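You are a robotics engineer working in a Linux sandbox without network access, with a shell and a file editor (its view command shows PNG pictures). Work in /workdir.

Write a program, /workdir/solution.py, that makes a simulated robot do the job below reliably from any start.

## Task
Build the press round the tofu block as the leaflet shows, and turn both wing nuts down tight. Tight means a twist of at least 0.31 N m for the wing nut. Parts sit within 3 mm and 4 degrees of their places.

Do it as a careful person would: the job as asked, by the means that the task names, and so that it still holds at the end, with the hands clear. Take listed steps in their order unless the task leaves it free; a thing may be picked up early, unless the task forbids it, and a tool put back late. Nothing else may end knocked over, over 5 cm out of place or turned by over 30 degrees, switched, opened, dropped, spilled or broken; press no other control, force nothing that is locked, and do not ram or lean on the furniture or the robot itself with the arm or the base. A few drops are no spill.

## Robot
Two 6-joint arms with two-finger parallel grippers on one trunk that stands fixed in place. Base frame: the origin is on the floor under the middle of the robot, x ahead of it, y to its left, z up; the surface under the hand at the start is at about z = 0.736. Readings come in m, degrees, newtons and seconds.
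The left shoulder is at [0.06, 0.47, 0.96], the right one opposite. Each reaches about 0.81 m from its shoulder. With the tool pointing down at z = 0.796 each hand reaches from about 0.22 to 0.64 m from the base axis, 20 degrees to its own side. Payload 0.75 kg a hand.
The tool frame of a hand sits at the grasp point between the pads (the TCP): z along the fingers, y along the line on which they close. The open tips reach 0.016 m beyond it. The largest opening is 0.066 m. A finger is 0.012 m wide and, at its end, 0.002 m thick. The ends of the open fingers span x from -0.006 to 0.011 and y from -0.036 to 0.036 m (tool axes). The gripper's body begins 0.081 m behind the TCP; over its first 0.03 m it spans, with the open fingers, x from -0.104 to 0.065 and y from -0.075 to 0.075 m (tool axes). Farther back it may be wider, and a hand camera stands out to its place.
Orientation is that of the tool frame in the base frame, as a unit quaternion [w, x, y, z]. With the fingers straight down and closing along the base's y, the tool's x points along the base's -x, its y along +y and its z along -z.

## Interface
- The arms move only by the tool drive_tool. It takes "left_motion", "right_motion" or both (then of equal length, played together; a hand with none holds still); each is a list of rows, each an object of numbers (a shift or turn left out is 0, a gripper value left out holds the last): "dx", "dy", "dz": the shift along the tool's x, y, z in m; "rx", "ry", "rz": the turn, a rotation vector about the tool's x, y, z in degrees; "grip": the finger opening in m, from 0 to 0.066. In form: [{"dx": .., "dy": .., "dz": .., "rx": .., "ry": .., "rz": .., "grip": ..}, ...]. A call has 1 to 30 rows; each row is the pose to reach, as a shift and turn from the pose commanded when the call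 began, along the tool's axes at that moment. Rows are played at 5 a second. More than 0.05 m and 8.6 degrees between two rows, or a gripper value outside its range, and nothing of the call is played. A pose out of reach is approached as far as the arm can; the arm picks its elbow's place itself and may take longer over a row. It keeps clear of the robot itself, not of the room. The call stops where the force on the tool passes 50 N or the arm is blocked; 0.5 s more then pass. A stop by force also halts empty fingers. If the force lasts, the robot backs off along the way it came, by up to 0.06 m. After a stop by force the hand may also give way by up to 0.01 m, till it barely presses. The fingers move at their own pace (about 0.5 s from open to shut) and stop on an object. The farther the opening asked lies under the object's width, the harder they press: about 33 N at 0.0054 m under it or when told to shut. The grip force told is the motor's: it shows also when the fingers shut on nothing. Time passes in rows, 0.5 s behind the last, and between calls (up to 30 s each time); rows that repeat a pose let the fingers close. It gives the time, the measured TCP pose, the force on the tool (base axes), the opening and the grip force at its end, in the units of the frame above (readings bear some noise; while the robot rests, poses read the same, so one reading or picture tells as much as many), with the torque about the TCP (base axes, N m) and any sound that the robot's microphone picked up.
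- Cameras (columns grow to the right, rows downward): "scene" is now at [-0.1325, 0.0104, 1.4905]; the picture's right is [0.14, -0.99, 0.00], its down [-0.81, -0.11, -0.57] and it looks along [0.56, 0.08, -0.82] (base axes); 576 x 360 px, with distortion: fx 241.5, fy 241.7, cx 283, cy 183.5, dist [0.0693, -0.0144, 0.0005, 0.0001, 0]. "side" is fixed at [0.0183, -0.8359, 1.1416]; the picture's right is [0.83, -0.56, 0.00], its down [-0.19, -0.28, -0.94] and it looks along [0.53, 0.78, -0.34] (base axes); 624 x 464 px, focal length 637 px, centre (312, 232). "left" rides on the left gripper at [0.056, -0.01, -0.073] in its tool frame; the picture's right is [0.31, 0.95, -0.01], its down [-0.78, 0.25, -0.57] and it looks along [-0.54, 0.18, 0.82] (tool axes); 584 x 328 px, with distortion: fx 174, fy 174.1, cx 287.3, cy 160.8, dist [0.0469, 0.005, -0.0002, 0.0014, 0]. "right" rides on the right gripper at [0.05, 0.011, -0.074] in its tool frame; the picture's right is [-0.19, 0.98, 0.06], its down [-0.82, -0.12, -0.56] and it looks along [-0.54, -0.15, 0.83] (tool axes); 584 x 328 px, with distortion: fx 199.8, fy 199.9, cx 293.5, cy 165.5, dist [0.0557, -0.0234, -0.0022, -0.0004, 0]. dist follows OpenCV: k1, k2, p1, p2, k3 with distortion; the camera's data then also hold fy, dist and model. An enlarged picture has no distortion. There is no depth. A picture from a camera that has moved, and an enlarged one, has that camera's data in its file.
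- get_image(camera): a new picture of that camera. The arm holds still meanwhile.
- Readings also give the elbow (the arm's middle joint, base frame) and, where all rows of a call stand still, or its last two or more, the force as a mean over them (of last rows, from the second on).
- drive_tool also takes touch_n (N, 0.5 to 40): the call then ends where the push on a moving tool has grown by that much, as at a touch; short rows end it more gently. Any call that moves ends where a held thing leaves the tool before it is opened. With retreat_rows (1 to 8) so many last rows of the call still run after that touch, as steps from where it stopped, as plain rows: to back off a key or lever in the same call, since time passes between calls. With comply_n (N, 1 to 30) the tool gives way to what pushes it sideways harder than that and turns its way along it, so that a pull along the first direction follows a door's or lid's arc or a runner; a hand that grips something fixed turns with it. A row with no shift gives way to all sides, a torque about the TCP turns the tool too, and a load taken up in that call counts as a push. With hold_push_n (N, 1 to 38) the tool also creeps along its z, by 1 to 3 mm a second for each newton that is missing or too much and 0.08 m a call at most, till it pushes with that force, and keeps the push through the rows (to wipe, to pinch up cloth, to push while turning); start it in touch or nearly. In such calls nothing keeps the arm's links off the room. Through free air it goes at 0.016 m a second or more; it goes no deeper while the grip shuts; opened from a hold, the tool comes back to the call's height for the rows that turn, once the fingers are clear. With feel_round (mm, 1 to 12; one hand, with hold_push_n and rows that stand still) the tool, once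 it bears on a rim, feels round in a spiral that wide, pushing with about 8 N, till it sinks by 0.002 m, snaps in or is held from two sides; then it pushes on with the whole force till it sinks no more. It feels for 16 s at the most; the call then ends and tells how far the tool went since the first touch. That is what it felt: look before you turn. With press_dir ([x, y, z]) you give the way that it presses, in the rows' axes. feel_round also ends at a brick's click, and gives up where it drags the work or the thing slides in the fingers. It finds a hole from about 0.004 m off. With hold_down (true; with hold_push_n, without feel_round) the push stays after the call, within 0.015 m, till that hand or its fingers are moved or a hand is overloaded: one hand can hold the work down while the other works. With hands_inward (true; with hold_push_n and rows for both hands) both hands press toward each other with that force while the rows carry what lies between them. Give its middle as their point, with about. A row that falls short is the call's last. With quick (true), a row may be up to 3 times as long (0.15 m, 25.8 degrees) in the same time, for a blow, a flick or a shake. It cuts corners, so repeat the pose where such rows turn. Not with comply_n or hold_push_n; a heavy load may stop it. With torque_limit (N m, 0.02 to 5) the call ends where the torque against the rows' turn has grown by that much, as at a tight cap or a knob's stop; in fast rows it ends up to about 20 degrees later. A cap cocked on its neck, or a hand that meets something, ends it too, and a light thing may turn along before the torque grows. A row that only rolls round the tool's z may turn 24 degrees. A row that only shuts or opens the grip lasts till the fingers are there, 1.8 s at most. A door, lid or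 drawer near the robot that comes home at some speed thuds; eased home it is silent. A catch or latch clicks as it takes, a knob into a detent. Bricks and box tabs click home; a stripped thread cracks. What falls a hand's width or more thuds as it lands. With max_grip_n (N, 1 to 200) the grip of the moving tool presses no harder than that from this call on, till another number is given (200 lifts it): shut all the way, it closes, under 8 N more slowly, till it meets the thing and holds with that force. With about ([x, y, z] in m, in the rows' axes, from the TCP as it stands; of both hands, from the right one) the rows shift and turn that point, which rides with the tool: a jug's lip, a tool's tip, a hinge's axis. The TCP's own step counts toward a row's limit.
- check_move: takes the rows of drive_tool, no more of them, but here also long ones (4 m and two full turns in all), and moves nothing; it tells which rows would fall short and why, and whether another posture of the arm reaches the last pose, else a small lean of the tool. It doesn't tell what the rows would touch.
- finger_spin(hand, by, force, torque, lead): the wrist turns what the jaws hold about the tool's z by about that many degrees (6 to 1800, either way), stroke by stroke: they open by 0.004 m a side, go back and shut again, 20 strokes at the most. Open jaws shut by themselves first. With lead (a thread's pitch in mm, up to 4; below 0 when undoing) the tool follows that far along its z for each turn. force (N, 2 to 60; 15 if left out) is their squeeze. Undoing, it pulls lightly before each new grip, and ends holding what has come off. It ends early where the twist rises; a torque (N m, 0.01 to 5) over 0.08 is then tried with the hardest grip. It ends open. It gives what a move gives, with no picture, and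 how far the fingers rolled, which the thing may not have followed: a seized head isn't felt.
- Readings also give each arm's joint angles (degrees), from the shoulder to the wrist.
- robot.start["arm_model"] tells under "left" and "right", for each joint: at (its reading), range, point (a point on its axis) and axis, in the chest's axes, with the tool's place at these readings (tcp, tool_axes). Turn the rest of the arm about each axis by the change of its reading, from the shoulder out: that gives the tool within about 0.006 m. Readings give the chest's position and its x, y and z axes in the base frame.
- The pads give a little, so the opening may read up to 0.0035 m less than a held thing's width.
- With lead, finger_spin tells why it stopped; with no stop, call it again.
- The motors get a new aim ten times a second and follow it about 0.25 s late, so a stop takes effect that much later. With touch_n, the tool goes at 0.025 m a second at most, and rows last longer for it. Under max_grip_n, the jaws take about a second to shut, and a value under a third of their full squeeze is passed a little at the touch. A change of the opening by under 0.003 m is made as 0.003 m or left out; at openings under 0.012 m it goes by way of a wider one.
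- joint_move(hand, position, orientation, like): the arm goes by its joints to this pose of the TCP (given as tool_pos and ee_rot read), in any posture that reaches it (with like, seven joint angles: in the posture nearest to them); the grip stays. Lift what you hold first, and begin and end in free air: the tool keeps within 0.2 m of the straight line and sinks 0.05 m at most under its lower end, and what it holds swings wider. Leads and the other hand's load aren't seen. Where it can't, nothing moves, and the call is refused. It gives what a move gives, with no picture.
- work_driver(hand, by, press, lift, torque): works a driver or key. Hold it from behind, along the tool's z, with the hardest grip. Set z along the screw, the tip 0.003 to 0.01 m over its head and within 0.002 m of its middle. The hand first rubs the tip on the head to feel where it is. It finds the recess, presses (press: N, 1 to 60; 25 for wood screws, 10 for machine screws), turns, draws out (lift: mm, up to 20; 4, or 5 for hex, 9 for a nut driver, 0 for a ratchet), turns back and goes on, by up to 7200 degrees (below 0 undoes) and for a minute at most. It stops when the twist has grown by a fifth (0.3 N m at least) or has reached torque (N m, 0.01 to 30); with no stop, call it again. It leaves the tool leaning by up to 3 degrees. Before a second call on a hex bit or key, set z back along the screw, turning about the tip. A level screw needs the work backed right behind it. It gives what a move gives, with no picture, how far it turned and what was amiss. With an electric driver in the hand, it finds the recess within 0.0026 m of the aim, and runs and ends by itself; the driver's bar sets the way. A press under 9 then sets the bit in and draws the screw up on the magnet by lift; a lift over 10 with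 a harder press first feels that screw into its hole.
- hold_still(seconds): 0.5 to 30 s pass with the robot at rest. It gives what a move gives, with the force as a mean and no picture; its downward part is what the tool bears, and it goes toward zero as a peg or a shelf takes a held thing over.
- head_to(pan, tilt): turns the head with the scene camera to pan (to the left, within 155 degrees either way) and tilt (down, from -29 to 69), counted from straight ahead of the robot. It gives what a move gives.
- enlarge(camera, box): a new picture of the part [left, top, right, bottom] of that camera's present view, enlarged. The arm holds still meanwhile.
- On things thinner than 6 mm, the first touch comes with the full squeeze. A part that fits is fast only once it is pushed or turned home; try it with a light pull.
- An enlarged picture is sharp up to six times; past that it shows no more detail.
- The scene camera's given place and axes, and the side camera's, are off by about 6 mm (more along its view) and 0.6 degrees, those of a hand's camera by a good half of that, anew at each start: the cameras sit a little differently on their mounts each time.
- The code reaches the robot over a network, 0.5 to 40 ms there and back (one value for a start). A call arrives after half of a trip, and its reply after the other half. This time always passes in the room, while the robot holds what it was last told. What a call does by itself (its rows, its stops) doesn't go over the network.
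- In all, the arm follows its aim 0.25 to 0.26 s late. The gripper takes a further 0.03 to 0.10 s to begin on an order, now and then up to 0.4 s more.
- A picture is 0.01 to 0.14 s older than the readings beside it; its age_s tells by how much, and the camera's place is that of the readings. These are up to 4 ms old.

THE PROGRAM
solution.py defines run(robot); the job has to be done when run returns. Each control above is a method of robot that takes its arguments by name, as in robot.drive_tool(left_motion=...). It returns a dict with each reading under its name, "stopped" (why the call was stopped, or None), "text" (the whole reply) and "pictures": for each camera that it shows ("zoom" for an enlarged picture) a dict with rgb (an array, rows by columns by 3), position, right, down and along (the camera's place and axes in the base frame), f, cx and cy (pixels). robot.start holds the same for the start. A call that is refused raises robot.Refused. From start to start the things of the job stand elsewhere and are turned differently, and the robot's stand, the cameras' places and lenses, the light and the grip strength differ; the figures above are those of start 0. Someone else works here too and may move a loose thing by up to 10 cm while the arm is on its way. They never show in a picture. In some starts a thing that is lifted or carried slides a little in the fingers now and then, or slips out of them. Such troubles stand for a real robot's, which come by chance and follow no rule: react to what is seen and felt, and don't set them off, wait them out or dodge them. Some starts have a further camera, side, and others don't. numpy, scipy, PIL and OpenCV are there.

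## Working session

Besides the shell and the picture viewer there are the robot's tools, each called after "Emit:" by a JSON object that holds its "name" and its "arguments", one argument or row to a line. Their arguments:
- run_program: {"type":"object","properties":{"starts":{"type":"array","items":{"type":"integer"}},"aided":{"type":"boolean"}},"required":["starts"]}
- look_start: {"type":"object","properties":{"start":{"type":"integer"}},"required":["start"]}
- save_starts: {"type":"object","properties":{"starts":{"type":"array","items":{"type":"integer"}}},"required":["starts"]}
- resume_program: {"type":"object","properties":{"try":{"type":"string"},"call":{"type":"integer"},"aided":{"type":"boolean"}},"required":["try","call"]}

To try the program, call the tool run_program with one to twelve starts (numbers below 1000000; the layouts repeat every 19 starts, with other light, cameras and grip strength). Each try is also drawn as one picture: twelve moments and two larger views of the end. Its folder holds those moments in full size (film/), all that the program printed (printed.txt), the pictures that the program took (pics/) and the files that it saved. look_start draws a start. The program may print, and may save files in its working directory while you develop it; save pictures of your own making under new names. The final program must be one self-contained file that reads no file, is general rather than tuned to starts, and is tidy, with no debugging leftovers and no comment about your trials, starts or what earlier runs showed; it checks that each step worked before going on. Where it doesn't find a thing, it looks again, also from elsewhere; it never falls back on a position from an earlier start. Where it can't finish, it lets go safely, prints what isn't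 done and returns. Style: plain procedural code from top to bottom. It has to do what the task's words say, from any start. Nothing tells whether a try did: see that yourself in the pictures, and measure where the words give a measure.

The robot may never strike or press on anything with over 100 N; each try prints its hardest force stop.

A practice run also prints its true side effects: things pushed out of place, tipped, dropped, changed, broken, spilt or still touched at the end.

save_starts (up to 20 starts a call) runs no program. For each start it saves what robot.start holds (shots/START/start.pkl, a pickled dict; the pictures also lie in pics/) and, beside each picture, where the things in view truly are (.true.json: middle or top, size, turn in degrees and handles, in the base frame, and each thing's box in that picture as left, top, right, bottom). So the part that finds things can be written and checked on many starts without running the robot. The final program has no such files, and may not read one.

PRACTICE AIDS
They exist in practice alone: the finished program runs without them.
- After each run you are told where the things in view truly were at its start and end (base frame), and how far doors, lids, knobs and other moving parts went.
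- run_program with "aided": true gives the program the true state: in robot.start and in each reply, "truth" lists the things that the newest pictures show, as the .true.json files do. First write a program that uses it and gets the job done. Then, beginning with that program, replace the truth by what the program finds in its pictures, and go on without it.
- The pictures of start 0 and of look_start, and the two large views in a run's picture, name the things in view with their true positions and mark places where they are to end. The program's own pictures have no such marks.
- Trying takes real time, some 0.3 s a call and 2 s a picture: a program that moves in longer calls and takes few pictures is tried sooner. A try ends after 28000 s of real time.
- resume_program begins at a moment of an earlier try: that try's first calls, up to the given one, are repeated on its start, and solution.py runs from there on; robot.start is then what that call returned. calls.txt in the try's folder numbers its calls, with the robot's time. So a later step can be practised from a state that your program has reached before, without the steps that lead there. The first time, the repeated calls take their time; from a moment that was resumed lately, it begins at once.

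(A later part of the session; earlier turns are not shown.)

```bash
cd /workdir && cat src/g_look.py
```

```text
# ---------------------------------------------------------------- looking

PART_COUNTS = {"tofu": 1, "wide side": 2, "plate": 1, "narrow side": 2, "bar": 1, "wide end": 2, "narrow end": 2,
               "collar": 2, "nut": 2}
WORK_AREA = (0.24, 0.8, -0.6, 0.6)
UPPER_ARM_SHAPE, FOREARM_SHAPE = box_shape((-35, -45, 0), (95, 45, 335)), box_shape((-32, -35, -310), (32, 35, 25))


def hand_body(arm, margin=1.5 * MM):
    return dict(shape=gripper_shape(arm["opening"], arm["mount"][:3, 3]), pose=hand_pose(arm), margin=margin)


def finger_body(arm):
    body = hand_body(arm, 0.8 * MM)
    body["shape"]["solids"] = body["shape"]["solids"][:4]
    return body


def arm_bodies(cell):
    bodies = []
    for arm in cell["arms"]:
        frames = twist(arm["error"][WHOLE], MIDDLE) @ arm_frames(arm, arm["joints"])
        bodies += [hand_body(arm, 3 * MM), dict(shape=UPPER_ARM_SHAPE, pose=frames[1]),
                   dict(shape=FOREARM_SHAPE, pose=frames[3])]
    return bodies


def enlarged(cell, name, pose, points):
    """An enlarged picture in which that camera, at that pose, shows these points."""
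    picture = cell["robot"].start["pictures"][name]
    whole = np.array(picture["rgb"].shape[1::-1])
    pixels = project(dict(pose=pose, f=picture["f"], centre=(picture["cx"], picture["cy"])), points)[0]
    size = whole * np.clip((np.ptp(pixels, axis=0) / whole).max(), 1 / 6, 0.98)
    corner = np.clip((pixels.min(0) + pixels.max(0) - size) / 2, 0, whole - size)
    return cell["robot"].enlarge(camera=name, box=np.r_[corner, corner + size].astype(int).tolist())["pictures"]["zoom"]


def scene_view(cell, points):
    scene = cell["scene"]
    view = make_view(enlarged(cell, "scene", scene["pose"], points), scene["grey"], scene["pose"])
    view["hiding"] = arm_bodies(cell)
    return view


def hand_view(cell, arm, points=None):
    side, pose = arm["side"], hand_pose(arm) @ arm["mount"]
    if points is None:
        picture = cell["robot"].get_image(camera=side)["pictures"][side]
    else:
        picture = enlarged(cell, side, pose, points)
    view = make_view(picture, arm["grey"], pose)
    view.update(hiding=[finger_body(arm)], joints=arm["joints"])
    return view


def table_views(cell):
    near, far = WORK_AREA[:2]
    return [scene_view(cell, box_corners((near, y - 0.3, TABLE), (far, y + 0.3, TABLE + 0.03))) for y in (-0.3, 0, 0.3)]


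def fit_hand(arm, own_views, other_views, bodies, freedoms, others=()):
    """A fit in which the hand may be elsewhere than thought. Gives the tool's pose and the doubt about it."""
    joints = own_views[0]["joints"]
    tool = dict(pose=true_pose(arm, joints))
    riders = [tool] + [body for body in bodies if body is arm["held"]]
    for view in own_views:
        view["pose"], view["hiding"][0]["pose"] = tool["pose"] @ arm["mount"], tool["pose"]
        riders += [view, view["hiding"][0]]
    effects = error_effects(arm, joints)
    free = freedom(riders, tool["pose"][:3, 3], effects @ arm["doubt"] @ effects.T)
    fit(own_views + other_views, bodies, [free] + freedoms, others)
    return tool["pose"], free["doubt"]


def resize(cell, size):
    cell.update(size=size, shapes=part_shapes(size))
    for part in cell["parts"]:
        part["shape"] = cell["shapes"][part["kind"]]


def find_base(cell, views):
    """Finds the base; how far off it seems tells the size of all the parts."""
    eye = cell["scene"]["pose"][:3, 3]
    found = []
    for size in np.arange(0.93, 1.14, 0.05) * MM:
        for base in search(views[1:2], part_shapes(size)["base"], [shift(Z * TABLE)], WORK_AREA, [], 1):
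            fit(views, [base], [freedom([base], base["pose"][:3, 3], [0.02, 0.01, 0.02, 0, 0, DEG])])
            factor = (eye[2] - TABLE) / (eye[2] - base["pose"][2, 3])
            base["pose"][:3, 3] = eye + (base["pose"][:3, 3] - eye) * factor
            found.append(dict(base, kind="base", size=size * factor))
    cell["base"] = max(found, key=lambda base: base["match"], default=dict(match=0))
    if cell["base"]["match"] < 0.7:
        raise Failed("the base was not found")
    cell["parts"] = [cell["base"]]
    resize(cell, cell["base"]["size"])


def find_parts(cell, views):
    for kind, count in PART_COUNTS.items():
        for _ in range(count - len(parts_of(cell, kind))):
            rest = shift(Z * (TABLE + 4 * MM * (kind == "tofu")))
            found = search(views, cell["shapes"][kind], [rest], WORK_AREA, cell["parts"])
            if found and found[0]["match"] > 0.75:
                cell["parts"].append(dict(found[0], kind=kind))
            if cell["fixtures"]: print('  search', kind, [('%.2f' % f['match'], (f['pose'][:3, 3] / MM).round()) for f in found[:2]])


def find_dish(cell):
    """Finds the dish under the tofu, and its size."""
    tofu = parts_of(cell, "tofu")[0]
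    view = scene_view(cell, centre_of(tofu) + ring_ways(8) * 0.11)
    pose = shift(Z * (TABLE - tofu["pose"][2, 3])) @ tofu["pose"]
    dishes = [dict(kind="dish", shape=finished(dish_shape(), size), pose=pose) for size in np.arange(0.93, 1.13, 0.02) * MM]
    for dish in dishes:
        fit([view], [dish], [sliding(dish, 8 * MM, 5 * DEG)], cell["parts"])
    cell["parts"].append(max(dishes, key=lambda dish: dish["match"]))


def parts_of(cell, kind):
    return [part for part in cell["parts"] if part["kind"] == kind]


def press_parts(cell):
    return [cell["base"]] + cell["built"]


def loose_parts(cell):
    return [part for part in cell["parts"] if not among(part, press_parts(cell))]


def lookout_joints(arm):
    """High poses from which a hand's camera sees its side of the table."""
    outward = np.sign(arm["shoulder"][1])
    poses = []
    for x, y, tilt, aside, roll in ((0.42, 0.33, 0, 0, -130), (0.58, 0.33, 15, 15, -60), (0.52, 0.18, 20, -20, 0),
                                    (0.42, 0.08, 25, 15, 70), (0.36, 0.17, 0, -10, 140)):
        bearing = np.arctan2(outward * y - arm["shoulder"][1], x - arm["shoulder"][0])
        poses.append(level_pose((x, outward * y, TABLE + 0.21), bearing) @ turn(np.r_[aside, -tilt, 0] * DEG)
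                     @ turn(Y * np.pi) @ turn(-Z * outward * roll * DEG))
    return joints_for(arm, np.array(poses))


def relearn(arm, sightings, stretch):
    forget_error(arm, slice(None))
    forget_error(arm, STRETCH, stretch)
    for view, free in sightings:
        tool = view["pose"] @ inverse(arm["mount"])
        learn_error(arm, view["joints"], tool, free["doubt"])
        forget_error(arm, LOCAL)


def calibrate(cell, scene_views):
    """Finds where the cameras truly sit, how the arms err, and how large the parts truly are."""
    parts, sightings = cell["parts"], []
    for arm in cell["arms"]:
        views = []
        for joints in lookout_joints(arm):
            follow(cell, [(arm, [joints])], 0.045)
            views.append(hand_view(cell, arm))
        park(cell)
        on_tool = [dict(view, pose=arm["mount"], hiding=[]) for view in views]
        fit(on_tool, [dict(finger_body(arm), pose=np.eye(4), margin=0)],
            [freedom(on_tool, arm["mount"][:3, 3], [3 * MM] * 3 + [0.25 * DEG] * 3)])
        arm["mount"] = on_tool[0]["pose"]
        good = []
        for least, view in itertools.product((0.7, 0.55, 0.45), views):
            if not among(view, good):
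                tool, doubt = fit_hand(arm, [view], [], parts, [])
                if view["match"] > least:
                    learn_error(arm, view["joints"], tool, doubt)
                    forget_error(arm, LOCAL, 4)
                    good.append(view)
        if len(good) < 3:
            raise Failed(f"the {arm['side']} hand's camera did not find the parts")
        sightings.append([(view, freedom([view] + view["hiding"], view["hiding"][0]["pose"][:3, 3],
                                         [2 * MM] * 3 + [0.5 * DEG] * 3)) for view in good])
    head = freedom(scene_views + [cell["scene"]], cell["base"]["pose"][:3, 3], [2 * MM] * 3 + [0.6 * DEG] * 3)
    fit(scene_views + [view for own in sightings for view, _ in own], parts,
        [head] + [free for own in sightings for _, free in own] + [sliding(part, 2 * MM, 2 * DEG) for part in parts[1:]],
        rounds=4, guess=False)
    for arm, own in zip(cell["arms"], sightings):
        relearn(arm, own, 1)
    factor = 1 / (1 + np.mean([arm["error"][STRETCH] for arm in cell["arms"]]))
    for thing in parts + scene_views + [cell["scene"]] + [view for own in sightings for view, _ in own]:
        thing["pose"] = stretched(thing["pose"], factor)
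    resize(cell, cell["size"] * factor)
    for arm, own in zip(cell["arms"], sightings):
        relearn(arm, own, 0.2)


def survey(robot):
    start = robot.start
    cell = dict(robot=robot, arms=[new_arm(start, side) for side in SIDES], parts=[], built=[], fixtures=[])
    for arm in cell["arms"]:
        arm["grey"] = table_grey(start["pictures"][arm["side"]], TABLE)
        take_command(cell, arm)
    follow(cell, [(arm, [parked_joints(arm)]) for arm in cell["arms"]], 0.045)
    robot.head_to(pan=0, tilt=50)
    picture = robot.get_image(camera="scene")["pictures"]["scene"]
    cell["scene"] = dict(pose=camera_pose(picture), grey=table_grey(picture, TABLE))
    views = table_views(cell)
    find_base(cell, views)
    find_parts(cell, views)
    calibrate(cell, views)
    find_dish(cell)
    robot_frame = twist(np.mean([arm["error"][WHOLE] for arm in cell["arms"]], 0), MIDDLE)
    cell["front"] = carry_points(robot_frame, (0.225, 0, TABLE)) * [1, 1, 0] + Z * TABLE
    cell["fixtures"] = [dict(shape=box_shape((-400, -700, 0), corner), pose=shift(cell["front"]))
                        for corner in ((5, 700, 15), (-44, 700, 140))]
    return cell


def centre_of(body):
    return carry_points(body["pose"], Z * body["shape"]["top"] / 2)


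def set_poses(bodies, poses):
    for body, pose in zip(bodies, poses):
        body["pose"] = pose


def look(cell, arm, target, spread, axes=np.eye(3), about=None):
    """Fits the hand, the target and the parts round it to new pictures. Tells whether the target was there.

    spread is how far the target is likely to have shifted and turned, along these axes and about that point.
    """
    middle, base = centre_of(target), cell["base"]
    radius = max(target["shape"]["span"] + 0.03, 0.06)
    frame = middle + ring_ways(8) * radius
    own = [hand_view(cell, arm)] + ([hand_view(cell, arm, middle + ring_ways(8) * 0.045)] if radius < 0.07 else [])
    scene = scene_view(cell, np.r_[frame + Z * 0.02, frame - Z * 0.06])
    near = [part for part in cell["parts"] if length(centre_of(part) - middle) < 0.15 + part["shape"]["span"]]
    press, before = press_parts(cell), [part["pose"] for part in cell["parts"]]
    best = dict(match=0.62, poses=before)
    for factor in (1, 4):
        freedoms = [sliding(part, 0.5 * MM, 0.4 * DEG) for part in near if not among(part, [target, base])]
        if target is not base:
            freedoms.append(freedom(press, base["pose"][:3, 3], [1.5 * MM, 1.5 * MM, 0, 0, 0, 0.6 * DEG]))
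        freedoms.append(freedom(press if target is base else [target], middle if about is None else about,
                                factor * np.array(spread), axes))
        hand = fit_hand(arm, own, [scene], near, freedoms, [part for part in cell["parts"] if not among(part, near)])
        if target["match"] > best["match"] + 0.05 and target["seen"] > 12:
            best = dict(match=target["match"], hand=hand, poses=[
                part["pose"] if part["match"] > 0.6 or among(part, press) else pose
                for part, pose in zip(cell["parts"], before)])
        set_poses(cell["parts"], before)
        if best["match"] > 0.88:
            break
    set_poses(cell["parts"], best["poses"])
    if "hand" in best:
        learn_error(arm, arm["joints"], *best["hand"])
    return "hand" in best


def refit(cell, views, members, far, angle):
    """Fits parts that slide together, widening the search where needed. Tells whether the first of them was there."""
    lead, before = members[0], [part["pose"] for part in members]
    best = dict(match=0.7, poses=before)
    for factor in (1, 4):
        fit(views, members, [freedom(members, lead["pose"][:3, 3], factor * np.r_[far, far, 0, 0, 0, angle])],
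            [part for part in cell["parts"] if not among(part, members)])
        if lead["match"] > best["match"] + 0.05 or lead["seen"] < 8:
            best = dict(match=lead["match"], poses=[part["pose"] for part in members])
        set_poses(members, before)
        if best["match"] > 0.9:
            break
    set_poses(members, best["poses"])
    return best["poses"] is not before


def find_press_again(cell, views):
    base, press = cell["base"], press_parts(cell)
    for found in search(views, base["shape"], [shift(Z * TABLE)], WORK_AREA, loose_parts(cell), 4):
        motion = turned_like(found["pose"], base["pose"]) @ inverse(base["pose"])
        set_poses(press, [motion @ part["pose"] for part in press])
        if refit(cell, views, press, 3 * MM, 2 * DEG):
            return
    raise Failed("the base was not found")


def inspect(cell):
    """Measures the press part by part, with the arms away."""
    park(cell)
    base, press = cell["base"], press_parts(cell)
    views = [scene_view(cell, carry_points(base["pose"], 1.1 * base["shape"]["corners"]))]
    if not refit(cell, views, press, 2 * MM, 1.5 * DEG):
        raise Failed("the press is not where it was")
    fit(views, press, [sliding(part, 0.7 * MM, 0.6 * DEG) for part in press], loose_parts(cell))
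    for part in cell["built"]:
        if part["match"] < 0.8 and part["seen"] > 40 and not refit(cell, views, [part], 2 * MM, 1.5 * DEG):
            print('  DOUBT', part['kind'], part['match'], part['seen'])


def review(cell):
    """Looks over the table with the arms away, and finds again whatever is not where it was thought to be."""
    park(cell)
    views, press = table_views(cell), press_parts(cell)
    if not refit(cell, views, press, 2 * MM, 1.5 * DEG):
        find_press_again(cell, views)
    loose = loose_parts(cell)
    before = [part["pose"] for part in loose]
    cell["parts"] = press + [part for part in loose if refit(cell, views, [part], 3 * MM, 3 * DEG)]
    print('  review', *['%s %.2f %s%s' % (p['kind'], p['match'], (difference(b, p['pose']) / U6)[[0, 1, 5]], '' if among(p, cell['parts']) else ' LOST') for p, b in zip(loose, before) if p['match'] < .88 or length(difference(b, p['pose'])[:3]) > 1.5 * MM])
    find_parts(cell, views)
```

```bash
cd /workdir && cat src/h_plan.py src/i_steps.py
```

```text
# ---------------------------------------------------------------- choosing grips and ways

HOVER = 0.035
# Ways to pinch a part, in mm: turns of the closing line, width, places along and across that line, heights of the
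# fingertips, top of the faces.
PINCHES = {"tofu": [([0], 50, 0, (0, 10, 20, 32, 44), (12, 18, 24), 38)],
           "dish": [([90], 3, 71, (0, 12, 24), (6, 7.5), 12), ([0], 3, 39, (0, 28, 56), (6, 7.5), 12)],
           "narrow side": [([0], 12, 0, (0, 20, 40, 52), (7, 11), 20), ([90], 11.25, 79.4, (0,), (12.5, 14), 20)],
           "wide end": [([0], 12, 0, (0, 10, 20, 47), (26, 32), 40)],
           "wide side": [([0], 12, 0, (0, 20, 40, 52), (25, 30), 40)],
           "narrow end": [([0], 12, 0, (0, 10, 20, 47), (7, 11), 20)],
           "plate": [([0], 24, 0, (0, 14, 27), (17, 22, 25), 33)],
           "bar": [([0], 28, 0, (0, 20, 45, 80, 108), (5, 9, 12), 18)],
           "collar": [(range(0, 180, 15), 21, 0, (0,), (4, 6), 10)],
           "nut": [([-20, 0, 20], 16, 0, (0,), (4, 6), 10), ([90], WING_SPAN, 0, (0,), (9,), 20)]}
TILTS, LEANS = (0, 12, 24, 34, 42, 48), (0, 7, 15, 22, 29, 36)
SAFE_OFFSET = {"tofu": 12, "plate": 25}
FINGERTIP = np.r_[2.7, 0, TIP] * MM


def both_signs(values):
    return sorted({sign * value for value in values for sign in (-1, 1)})


def combinations(*choices):
    return np.array(list(itertools.product(*choices)), float).T


def pinch_poses(tips, spin, tilt, lean, flip):
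    """Tool poses with the fingertips at these points, tilted about the closing line and leaning across it."""
    poses = np.tile(np.eye(4), (len(spin), 1, 1))
    poses[:, :3, :3] = (Rotation.from_euler("ZYX", np.c_[spin, 180 + tilt, lean] * DEG)
                        * Rotation.from_rotvec(np.outer(flip * DEG, Z))).as_matrix()
    poses[:, :3, 3] = tips
    return poses @ shift(-FINGERTIP)


def grips_on(part):
    """Poses of the tool in the part's frame with their widths and costs. A board pinched askew settles square."""
    kind, size = part["kind"], part["shape"]["size"]
    families, safe = [], SAFE_OFFSET.get(kind, 45)
    for spins, width, aside, places, heights, top in PINCHES[kind]:
        side, place, tilt, lean, spin, height, flip = combinations(
            *(both_signs(values) for values in ((aside,), places, TILTS, LEANS if len(places) > 1 else (0,))),
            spins, heights, (0, 180))
        tips = Rotation.from_rotvec(np.outer(spin * DEG, Z)).apply(np.c_[place, side, height]) * size
        depth = top - height - width / 2 * abs(np.tan(lean * DEG)) * np.cos(tilt * DEG) + 5 * abs(np.sin(tilt * DEG))
        cost = (0.6 * (tilt / 45) ** 2 + (lean / 10) ** 2 + np.minimum((place / safe) ** 2, 1.5)
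                + 0.05 * (height - heights[0]) + 6 * ramp(depth, 6, 1) ** 2)
        balanced = (abs(place) < 1.2 * safe) & (kind != "dish")
        coaxial = shift(X * FINGERTIP * (width == WING_SPAN))
        families.append(subset(dict(
            pose=pinch_poses(tips, spin, tilt, lean, flip) @ coaxial,
            settled=pinch_poses(tips, spin, tilt, lean * (width != BOARD), flip) @ coaxial,
            placing=(tilt == 0) & (width == WING_SPAN) if kind == "nut" else balanced & (abs(lean) < 10),
            balanced=balanced, width=width * size + 0 * cost, depth=depth * size, cost=cost), depth > 1))
    return {name: np.concatenate([family[name] for family in families]) for name in families[0]}


def subset(grips, which):
    return {name: values[which] for name, values in grips.items()}


def obstacles(cell, *but):
    return [body for body in cell["parts"] + cell["fixtures"] if not among(body, but)]


def reach_costs(arm, poses):
    joints = joints_for(arm, poses)
    costs = (ramp(joints[..., 2], 55 * DEG, 26 * DEG) ** 2 + ramp(joints[..., 4], 35 * DEG, 14 * DEG) ** 2
             + ramp(abs(joints[..., 5]), 150 * DEG, 168 * DEG) + 0.5 * ramp(joints[..., 1], 66 * DEG, 69 * DEG))
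    return np.where(within_limits(joints), costs, np.inf)


def room_costs(arm, poses, openings, bodies, wanted):
    """What it costs that the hand has less than the wanted room; room under the fingertips counts threefold."""
    rooms = np.zeros(len(poses))
    for opening in np.unique(openings):
        own = poses[openings == opening]
        shape = gripper_shape(min(opening, OPEN), arm["mount"][:3, 3])
        room = gaps(shape, own, bodies, wanted)
        tight = (room > 0) & (room < wanted)
        room[tight] = np.minimum(3 * room[tight], gaps(shape, shift(Z * 4 * MM) @ own[tight], bodies, wanted))
        rooms[openings == opening] = np.minimum(room, 3 * (lowest(shape, own) - TABLE))
    return np.where(rooms > 0, 4 * ramp(rooms, wanted, 0) ** 2, np.inf)


def hand_costs(arm, poses, openings, bodies, wanted, hover=HOVER):
    """How hard it is for the arm to come down to these poses with the wanted room round its hand; inf if it can't."""
    costs = np.maximum(reach_costs(arm, poses), reach_costs(arm, shift(Z * hover) @ poses))
    reached = np.isfinite(costs)
    costs[reached] += room_costs(arm, poses[reached], np.broadcast_to(openings, costs.shape)[reached], bodies, wanted)
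    return costs


def openings_for(widths):
    return np.clip(widths + np.c_[[26, 16, 8]] * MM, 0.013, OPEN)


def pick_options(cell, arm, part, grips):
    """The grips by which the arm can take the part, each with its opening, the best first."""
    bodies = obstacles(cell, part) if part["kind"] == "dish" else obstacles(cell)
    openings = openings_for(grips["width"])
    costs = np.array([hand_costs(arm, part["pose"] @ grips["pose"], opening, bodies, 7 * MM) for opening in openings])
    grips = dict(grips, cost=grips["cost"] + costs.min(0), opening=np.choose(costs.argmin(0), openings))
    return subset(grips, np.argsort(grips["cost"])[:np.isfinite(grips["cost"]).sum()])


def place_costs(cell, arm, part, aims, grips):
    """For each aim (a pose for the part, how far above it must hover, a cost) and grip, how hard it is to get there."""
    return np.array([aim["cost"] + hand_costs(arm, aim["pose"] @ grips["settled"], grips["width"] + 4 * MM,
                                              obstacles(cell, part), 5 * MM, aim["hover"]) for aim in aims])


def placing_grips(cell, arm, part, aims, grips):
    grips = subset(grips, grips["placing"])
    _, firsts, same = np.unique(grips["settled"], axis=0, return_index=True, return_inverse=True)
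    grips["cost"] = grips["cost"] + place_costs(cell, arm, part, aims, subset(grips, firsts)).min(0)[same.ravel()]
    return subset(grips, np.argsort(grips["cost"])[:np.isfinite(grips["cost"]).sum()])


def free_motions(cell, group, keep_clear=()):
    """Motions over the table that would leave these parts at a free spot."""
    origin = group[0]["pose"][:3, 3]
    places = np.mgrid[0.28:0.66:0.025, -0.55:0.56:0.025, 0:1].reshape(3, -1).T + Z * origin[2]
    turns = [turn(Z * yaw * DEG, origin) for yaw in range(-90, 91, 15)]
    places = places[np.linalg.norm(places - origin, axis=1) < (0.75 if group[0]["kind"] == "nut" else 0.3)]
    motions = np.array([shift(place - origin) @ yaw for place in places for yaw in turns])
    for part in group:
        spots = motions @ part["pose"]
        far = (spots[:, 0, :3] @ part["shape"]["corners"].T).max(1) + spots[:, 0, 3]
        motions = motions[(far < 0.68) & (gaps(part["shape"], spots, obstacles(cell, *group) + list(keep_clear)) > 0.02)]
    return motions


def slide_track(origin, motions):
    """The motions on the way to these, for a slide in which the origin goes straight."""
    start = shift(origin)
    return np.array([[twist(whole * share, origin) for share in np.linspace(0, 1, 9)[1:]]
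                     for whole in (difference(start, motion @ start) for motion in motions)]).reshape(-1, 8, 4, 4)


def staging_plan(cell, group, motions, onward):
    """The best way to give the parts one of these motions by the last of them; onward is what each motion costs."""
    best, part = dict(cost=np.inf), group[-1]
    origin, others = group[0]["pose"][:3, 3], obstacles(cell, *group)
    shifts = (motions @ np.r_[origin, 1])[:, :3] - origin
    costs = onward + 3 * np.linalg.norm(shifts, axis=1) + 0.5 * (1 - motions[:, 0, 0])
    good = np.argsort(costs)[:600]
    tracks, costs = slide_track(origin, motions[good]) @ part["pose"], costs[good]
    room = gaps(part["shape"], tracks.reshape(-1, 4, 4), others).reshape(-1, 8)
    slides = room.min(1, initial=1) > min(8 * MM, gaps(part["shape"], [part["pose"]], others)[0])
    for arm in cell["arms"] if len(good) else []:
        options = pick_options(cell, arm, part, grips_on(part))
        for grip in (subset(options, number) for number in range(min(len(options["cost"]), 80))):
            tools = tracks @ [between(grip["pose"], grip["settled"], share) for share in np.linspace(0, 1, 9)[1:]]
            totals = grip["cost"] + costs + np.where(slides, 0, 0.7 if grip["balanced"] else np.inf)
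            few = np.argsort(totals + reach_costs(arm, tools[:, -1]))[:8]
            if totals[few].min() < best["cost"]:
                on_way = hand_costs(arm, tools[few].reshape(-1, 4, 4), grip["opening"], others, 7 * MM).reshape(-1, 8)
                sliding_too = slides[few] & (on_way.max(1) < on_way[:, -1] + 1 + grip["cost"])
                totals = grip["cost"] + costs[few] + np.where(
                    sliding_too, on_way.max(1), on_way[:, -1] + (0.7 if grip["balanced"] else np.inf))
                if totals.min() < best["cost"]:
                    best = dict(cost=totals.min(), arm=arm, part=part, grip=grip, group=group,
                                slide=sliding_too[totals.argmin()], tools=tools[few[totals.argmin()]],
                                spot=tracks[few[totals.argmin()], -1])
    return best


def with_dish(cell, part):
    """The part, and its dish if it lies on one."""
    return [part] + [dish for dish in parts_of(cell, "dish")
                     if part["kind"] == "tofu" and length((dish["pose"] - part["pose"])[:3, 3]) < 0.035]


def retake_costs(arm, part, grips, motions, others):
    """For each motion of the part, how hard it would be afterwards to take it by the best of these grips."""
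    result = np.full(len(motions), np.inf)
    for number in range(min(len(grips["cost"]), 12)):
        tool, openings = part["pose"] @ grips["pose"][number], openings_for(grips["width"][number])[:, 0]
        cost = grips["cost"][number] + room_costs(arm, np.array([tool] * 3), openings, [part], 7 * MM).min()
        open_yet = result > cost + reach_costs(arm, motions @ tool) + 0.3
        result[open_yet] = np.minimum(result[open_yet],
                                      cost + hand_costs(arm, motions[open_yet] @ tool, openings[0], others, 0.015))
    return result


def plan_transfer(cell, part, aims):
    """How to take the part: straight to one of its aims, or first to a spot where it can be gripped better."""
    group, grips = with_dish(cell, part), grips_on(part)
    placings = [(arm, placing_grips(cell, arm, part, aims, grips)) for arm in cell["arms"]]
    plans = [dict(cost=np.inf)]
    for arm, placing in placings:
        options = pick_options(cell, arm, part, placing)
        plans += [dict(cost=cost, arm=arm, part=part, grip=subset(options, 0)) for cost in options["cost"][:1]]
    detour = 2 if part["kind"] == "tofu" else 1.2
    if cheapest(plans)["cost"] > detour:
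        motions = free_motions(cell, group)
        onward = [retake_costs(arm, part, placing, motions, obstacles(cell, *group)) for arm, placing in placings]
        plans.append(staging_plan(cell, group, motions, detour + np.min(onward, 0)))
        if cheapest(plans)["cost"] > 8:
            above = motions @ shift(part["pose"][:3, 3] + Z * HOVER) @ turn(Y * np.pi)
            onward = [reach_costs(arm, above) for arm in cell["arms"]]
            plans.append(staging_plan(cell, group, motions, 8 + np.min(onward, 0)))
    return cheapest(plans)


def cheapest(plans):
    return min(plans, key=lambda plan: plan["cost"], default=dict(cost=np.inf))


def raised(arm, joints, level):
    """The joints with the tool lifted to that height over the table, drawn in where the reach needs it."""
    pose = shift(Z * max(0, TABLE + level - true_pose(arm, joints)[2, 3])) @ arm_frames(arm, joints)[-1]
    wrist = carry_points(pose, -HAND * Z) - arm["shoulder"]
    excess = max(0, length(wrist[:2]) - np.sqrt(0.601 ** 2 - wrist[2] ** 2))
    return np.clip(solve_joints(arm, shift(-unit(wrist * [1, 1, 0]) * excess) @ pose), LOWEST, HIGHEST)


def clear_path(cell, arm, goal):
    """The lowest way to these joints on which the hand and its load keep clear of everything."""
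    hand = gripper_shape(max(arm["opening"], arm["grip"]), arm["mount"][:3, 3])
    loads = [(hand, np.eye(4))] + ([(arm["held"]["shape"], arm["hold"])] if arm["held"] else [])
    bodies = obstacles(cell, arm["held"])
    for level in np.arange(0.03, 0.31, 0.03):
        path = [raised(arm, arm["joints"], level), raised(arm, goal, level), goal]
        poses = np.array([true_pose(arm, joints) for joints in np.linspace(path[0], path[1], 30)])
        if all(min(gaps(shape, poses @ hold, bodies).min(), lowest(shape, poses @ hold).min() - TABLE) > 0.014
               for shape, hold in loads):
            break
    return path


def travel(cell, arm, goal):
    follow(cell, [(arm, clear_path(cell, arm, goal))], 0.02 if arm["held"] else 0.03)
    forget_error(arm, LOCAL)


def parked_joints(arm):
    return solve_joints(arm, shift((0.26, 0.62 * np.sign(arm["shoulder"][1]), TABLE + 0.28)) @ turn(Y * np.pi))


def park(cell, *but):
    """Takes the arms out of the head's view and out of each other's way."""
    for arm in cell["arms"]:
        if not among(arm, but) and length(arm["joints"] - parked_joints(arm)) > 10 * DEG:
            travel(cell, arm, parked_joints(arm))


# ---------------------------------------------------------------- taking a part and setting it down

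def grip_force(part):
    return 5 if part["kind"] == "tofu" else 200


def part_ends(part):
    return np.array([-X, X]) * 0.8 * part["shape"]["corners"][:, 0].max()


def load_ends(arm):
    return carry_points(arm["hold"], part_ends(arm["held"]))


def look_at_load(cell, arm, factor=1):
    """Sees how the load sits in the fingers now; factor widens the search."""
    part, tool = arm["held"], hand_pose(arm)
    if part["kind"] == "tofu":
        part["shape"] = finished(tofu_shape(np.clip(arm["opening"] / cell["size"], 40, 50)), cell["size"])
    part["pose"] = tool @ arm["hold"]
    spread = factor * np.r_[1.5 * MM, 0.5 * MM, 1.5 * MM, 1 * DEG, 2.5 * DEG, 0.7 * DEG]
    if arm["opening"] < 1.5 * MM or not look(cell, arm, part, spread, tool[:3, :3], carry_points(tool, Z * 0.012)):
        raise Failed(f"the {part['kind']} is not seen in the fingers")
    arm["hold"] = inverse(hand_pose(arm)) @ part["pose"]


def look_at_lying(cell, arm, part, far, angle):
    """Sees where a part lies. Its turn doesn't show if it is round, and is then left as it was."""
    before = part["pose"]
    if not look(cell, arm, part, [far, far, 0, 0, 0, angle]):
        raise Failed(f"the {part['kind']} is not where it was")
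    if part["kind"] == "collar":
        part["pose"] = shift(part["pose"][:3, 3] - before[:3, 3]) @ before


def close_round(cell, arm, part, grip, force):
    """Comes down from above the part and shuts the fingers on it."""
    goal, tips = part["pose"] @ grip["pose"], FINGERTIP + np.array([-Y, Y]) * grip["opening"] / 2
    line_up(cell, arm, shift(Z * min(grip["depth"] + 8 * MM, HOVER - 3 * MM)) @ goal, tips, 1.5 * MM)
    step_to(cell, arm, shift(Z * 5 * MM) @ goal, tips)
    sink(cell, arm, goal, tips, 1.2 * MM)
    centre(cell, arm, goal, tips, 1.2 * MM, 0.5)
    miss = difference(hand_pose(arm), goal)
    if length(miss[:3]) > 4 * MM:
        raise Failed(f"the fingers did not get round the {part['kind']}")
    set_grip(cell, arm, 0, force)
    print('   pick miss', miss / U6, 'opening', arm["opening"] / MM, 'of', grip["width"] / MM)
    if arm["opening"] < 0.8 * grip["width"] - 4 * MM:
        raise Failed(f"the fingers missed the {part['kind']}")
    arm.update(held=part, hold=inverse(hand_pose(arm)) @ part["pose"])


def take_hold(cell, arm, part, grip, force):
    park(cell, arm)
    arm["grip"] = grip["opening"]
    travel(cell, arm, joints_for(arm, shift(Z * HOVER) @ part["pose"] @ grip["pose"]))
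    look_at_lying(cell, arm, part, 3 * MM, 3 * DEG)
    if not len(pick_options(cell, arm, part, subset(grip, None))["cost"]):
        raise Failed(f"the {part['kind']} has shifted")
    close_round(cell, arm, part, grip, force)


def check_load(cell, arm, factor=1):
    """Looks at the load, and fails if it has slid so far that the fingers barely have it."""
    look_at_load(cell, arm, factor)
    if carry_points(inverse(arm["hold"]), FINGERTIP)[2] > arm["shallowest"]:
        raise Failed(f"the {arm['held']['kind']} has slid in the fingers")


def pick_up(cell, arm, part, grip):
    take_hold(cell, arm, part, grip, grip_force(part))
    arm["hold"] = inverse(grip["settled"]) @ grip["pose"] @ arm["hold"]
    arm["shallowest"] = carry_points(grip["pose"], FINGERTIP)[2] + 0.5 * grip["depth"] + 2 * MM
    move_straight(cell, arm, shift(Z * HOVER) @ hand_pose(arm), 8 * MM)
    forget_error(arm, LOCAL, 3)
    check_load(cell, arm, 2)


def let_go(cell, arm, hover=HOVER):
    """Opens the fingers as far as there is room, and draws them off along their faces."""
    part, pose = arm["held"], hand_pose(arm)
    if part:
        part.update(pose=pose @ arm["hold"], shape=cell["shapes"].get(part["kind"], part["shape"]))
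    openings = np.clip(arm["opening"] + np.r_[9, 26, 16, 12, 7] * MM, 0.013, OPEN)
    set_grip(cell, arm, openings[room_costs(arm, np.array([pose] * 5), openings, obstacles(cell), 0.012).argmin()])
    arm["held"] = None
    print('      opened', arm['opening'] / MM)
    move_straight(cell, arm, shift(hover * (Z - pose[2, 1] * pose[:3, 1])) @ pose, 5 * MM)
    forget_error(arm, LOCAL, 3)


def set_down(cell, arm, spot):
    goal, ends = spot @ inverse(arm["hold"]), load_ends(arm)
    if not np.isfinite(reach_costs(arm, shift(Z * HOVER) @ goal)):
        raise Failed(f"the {arm['held']['kind']} sits badly in the fingers")
    travel(cell, arm, joints_for(arm, shift(Z * HOVER) @ goal))
    step_to(cell, arm, shift(Z * 8 * MM) @ goal, ends)
    sink(cell, arm, goal, ends)
    let_go(cell, arm)


def put_away(cell, arm):
    """Stands the load at a free spot, or the tofu on its dish."""
    part = arm["held"]
    if part["kind"] == "tofu":
        spots = np.array([dish["pose"] @ level_pose(Z * DISH_FLOOR * MM, yaw)
                          for dish in parts_of(cell, "dish") for yaw in (0, np.pi)]).reshape(-1, 4, 4)
    else:
        part["pose"] = level_pose(np.r_[part["pose"][:2, 3], TABLE], yaw_of(part["pose"]))
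        spots = free_motions(cell, [part]) @ part["pose"]
    costs = hand_costs(arm, spots @ inverse(arm["hold"]), arm["opening"] + 0.02, obstacles(cell, part), 7 * MM)
    costs += 3 * np.linalg.norm((spots - part["pose"])[:, :3, 3], axis=1)
    if not np.isfinite(costs.min(initial=np.inf)):
        raise Failed(f"the {part['kind']} can't be stood anywhere")
    set_down(cell, arm, spots[costs.argmin()])
    part["pose"] = spots[costs.argmin()]


def stage(cell, plan):
    """Slides or carries a part to another spot on the table."""
    arm, part, grip, spot = plan["arm"], plan["part"], plan["grip"], plan["spot"]
    if plan["slide"]:
        take_hold(cell, arm, part, grip, min(grip_force(part), 20))
        riders = [(other, inverse(part["pose"]) @ other["pose"]) for other in plan["group"]]
        follow(cell, [(arm, joints_for(arm, shift(Z * MM) @ plan["tools"]))], 6 * MM, False)
        let_go(cell, arm)
    else:
        pick_up(cell, arm, part, grip)
        riders = [(part, np.eye(4))]
        set_down(cell, arm, spot)
    moved = difference(spot, part["pose"]) * [1, 1, 0, 0, 0, 1]
    for other, offset in riders:
        other["pose"] = twist(moved, spot[:3, 3]) @ spot @ offset
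    review(cell)
```

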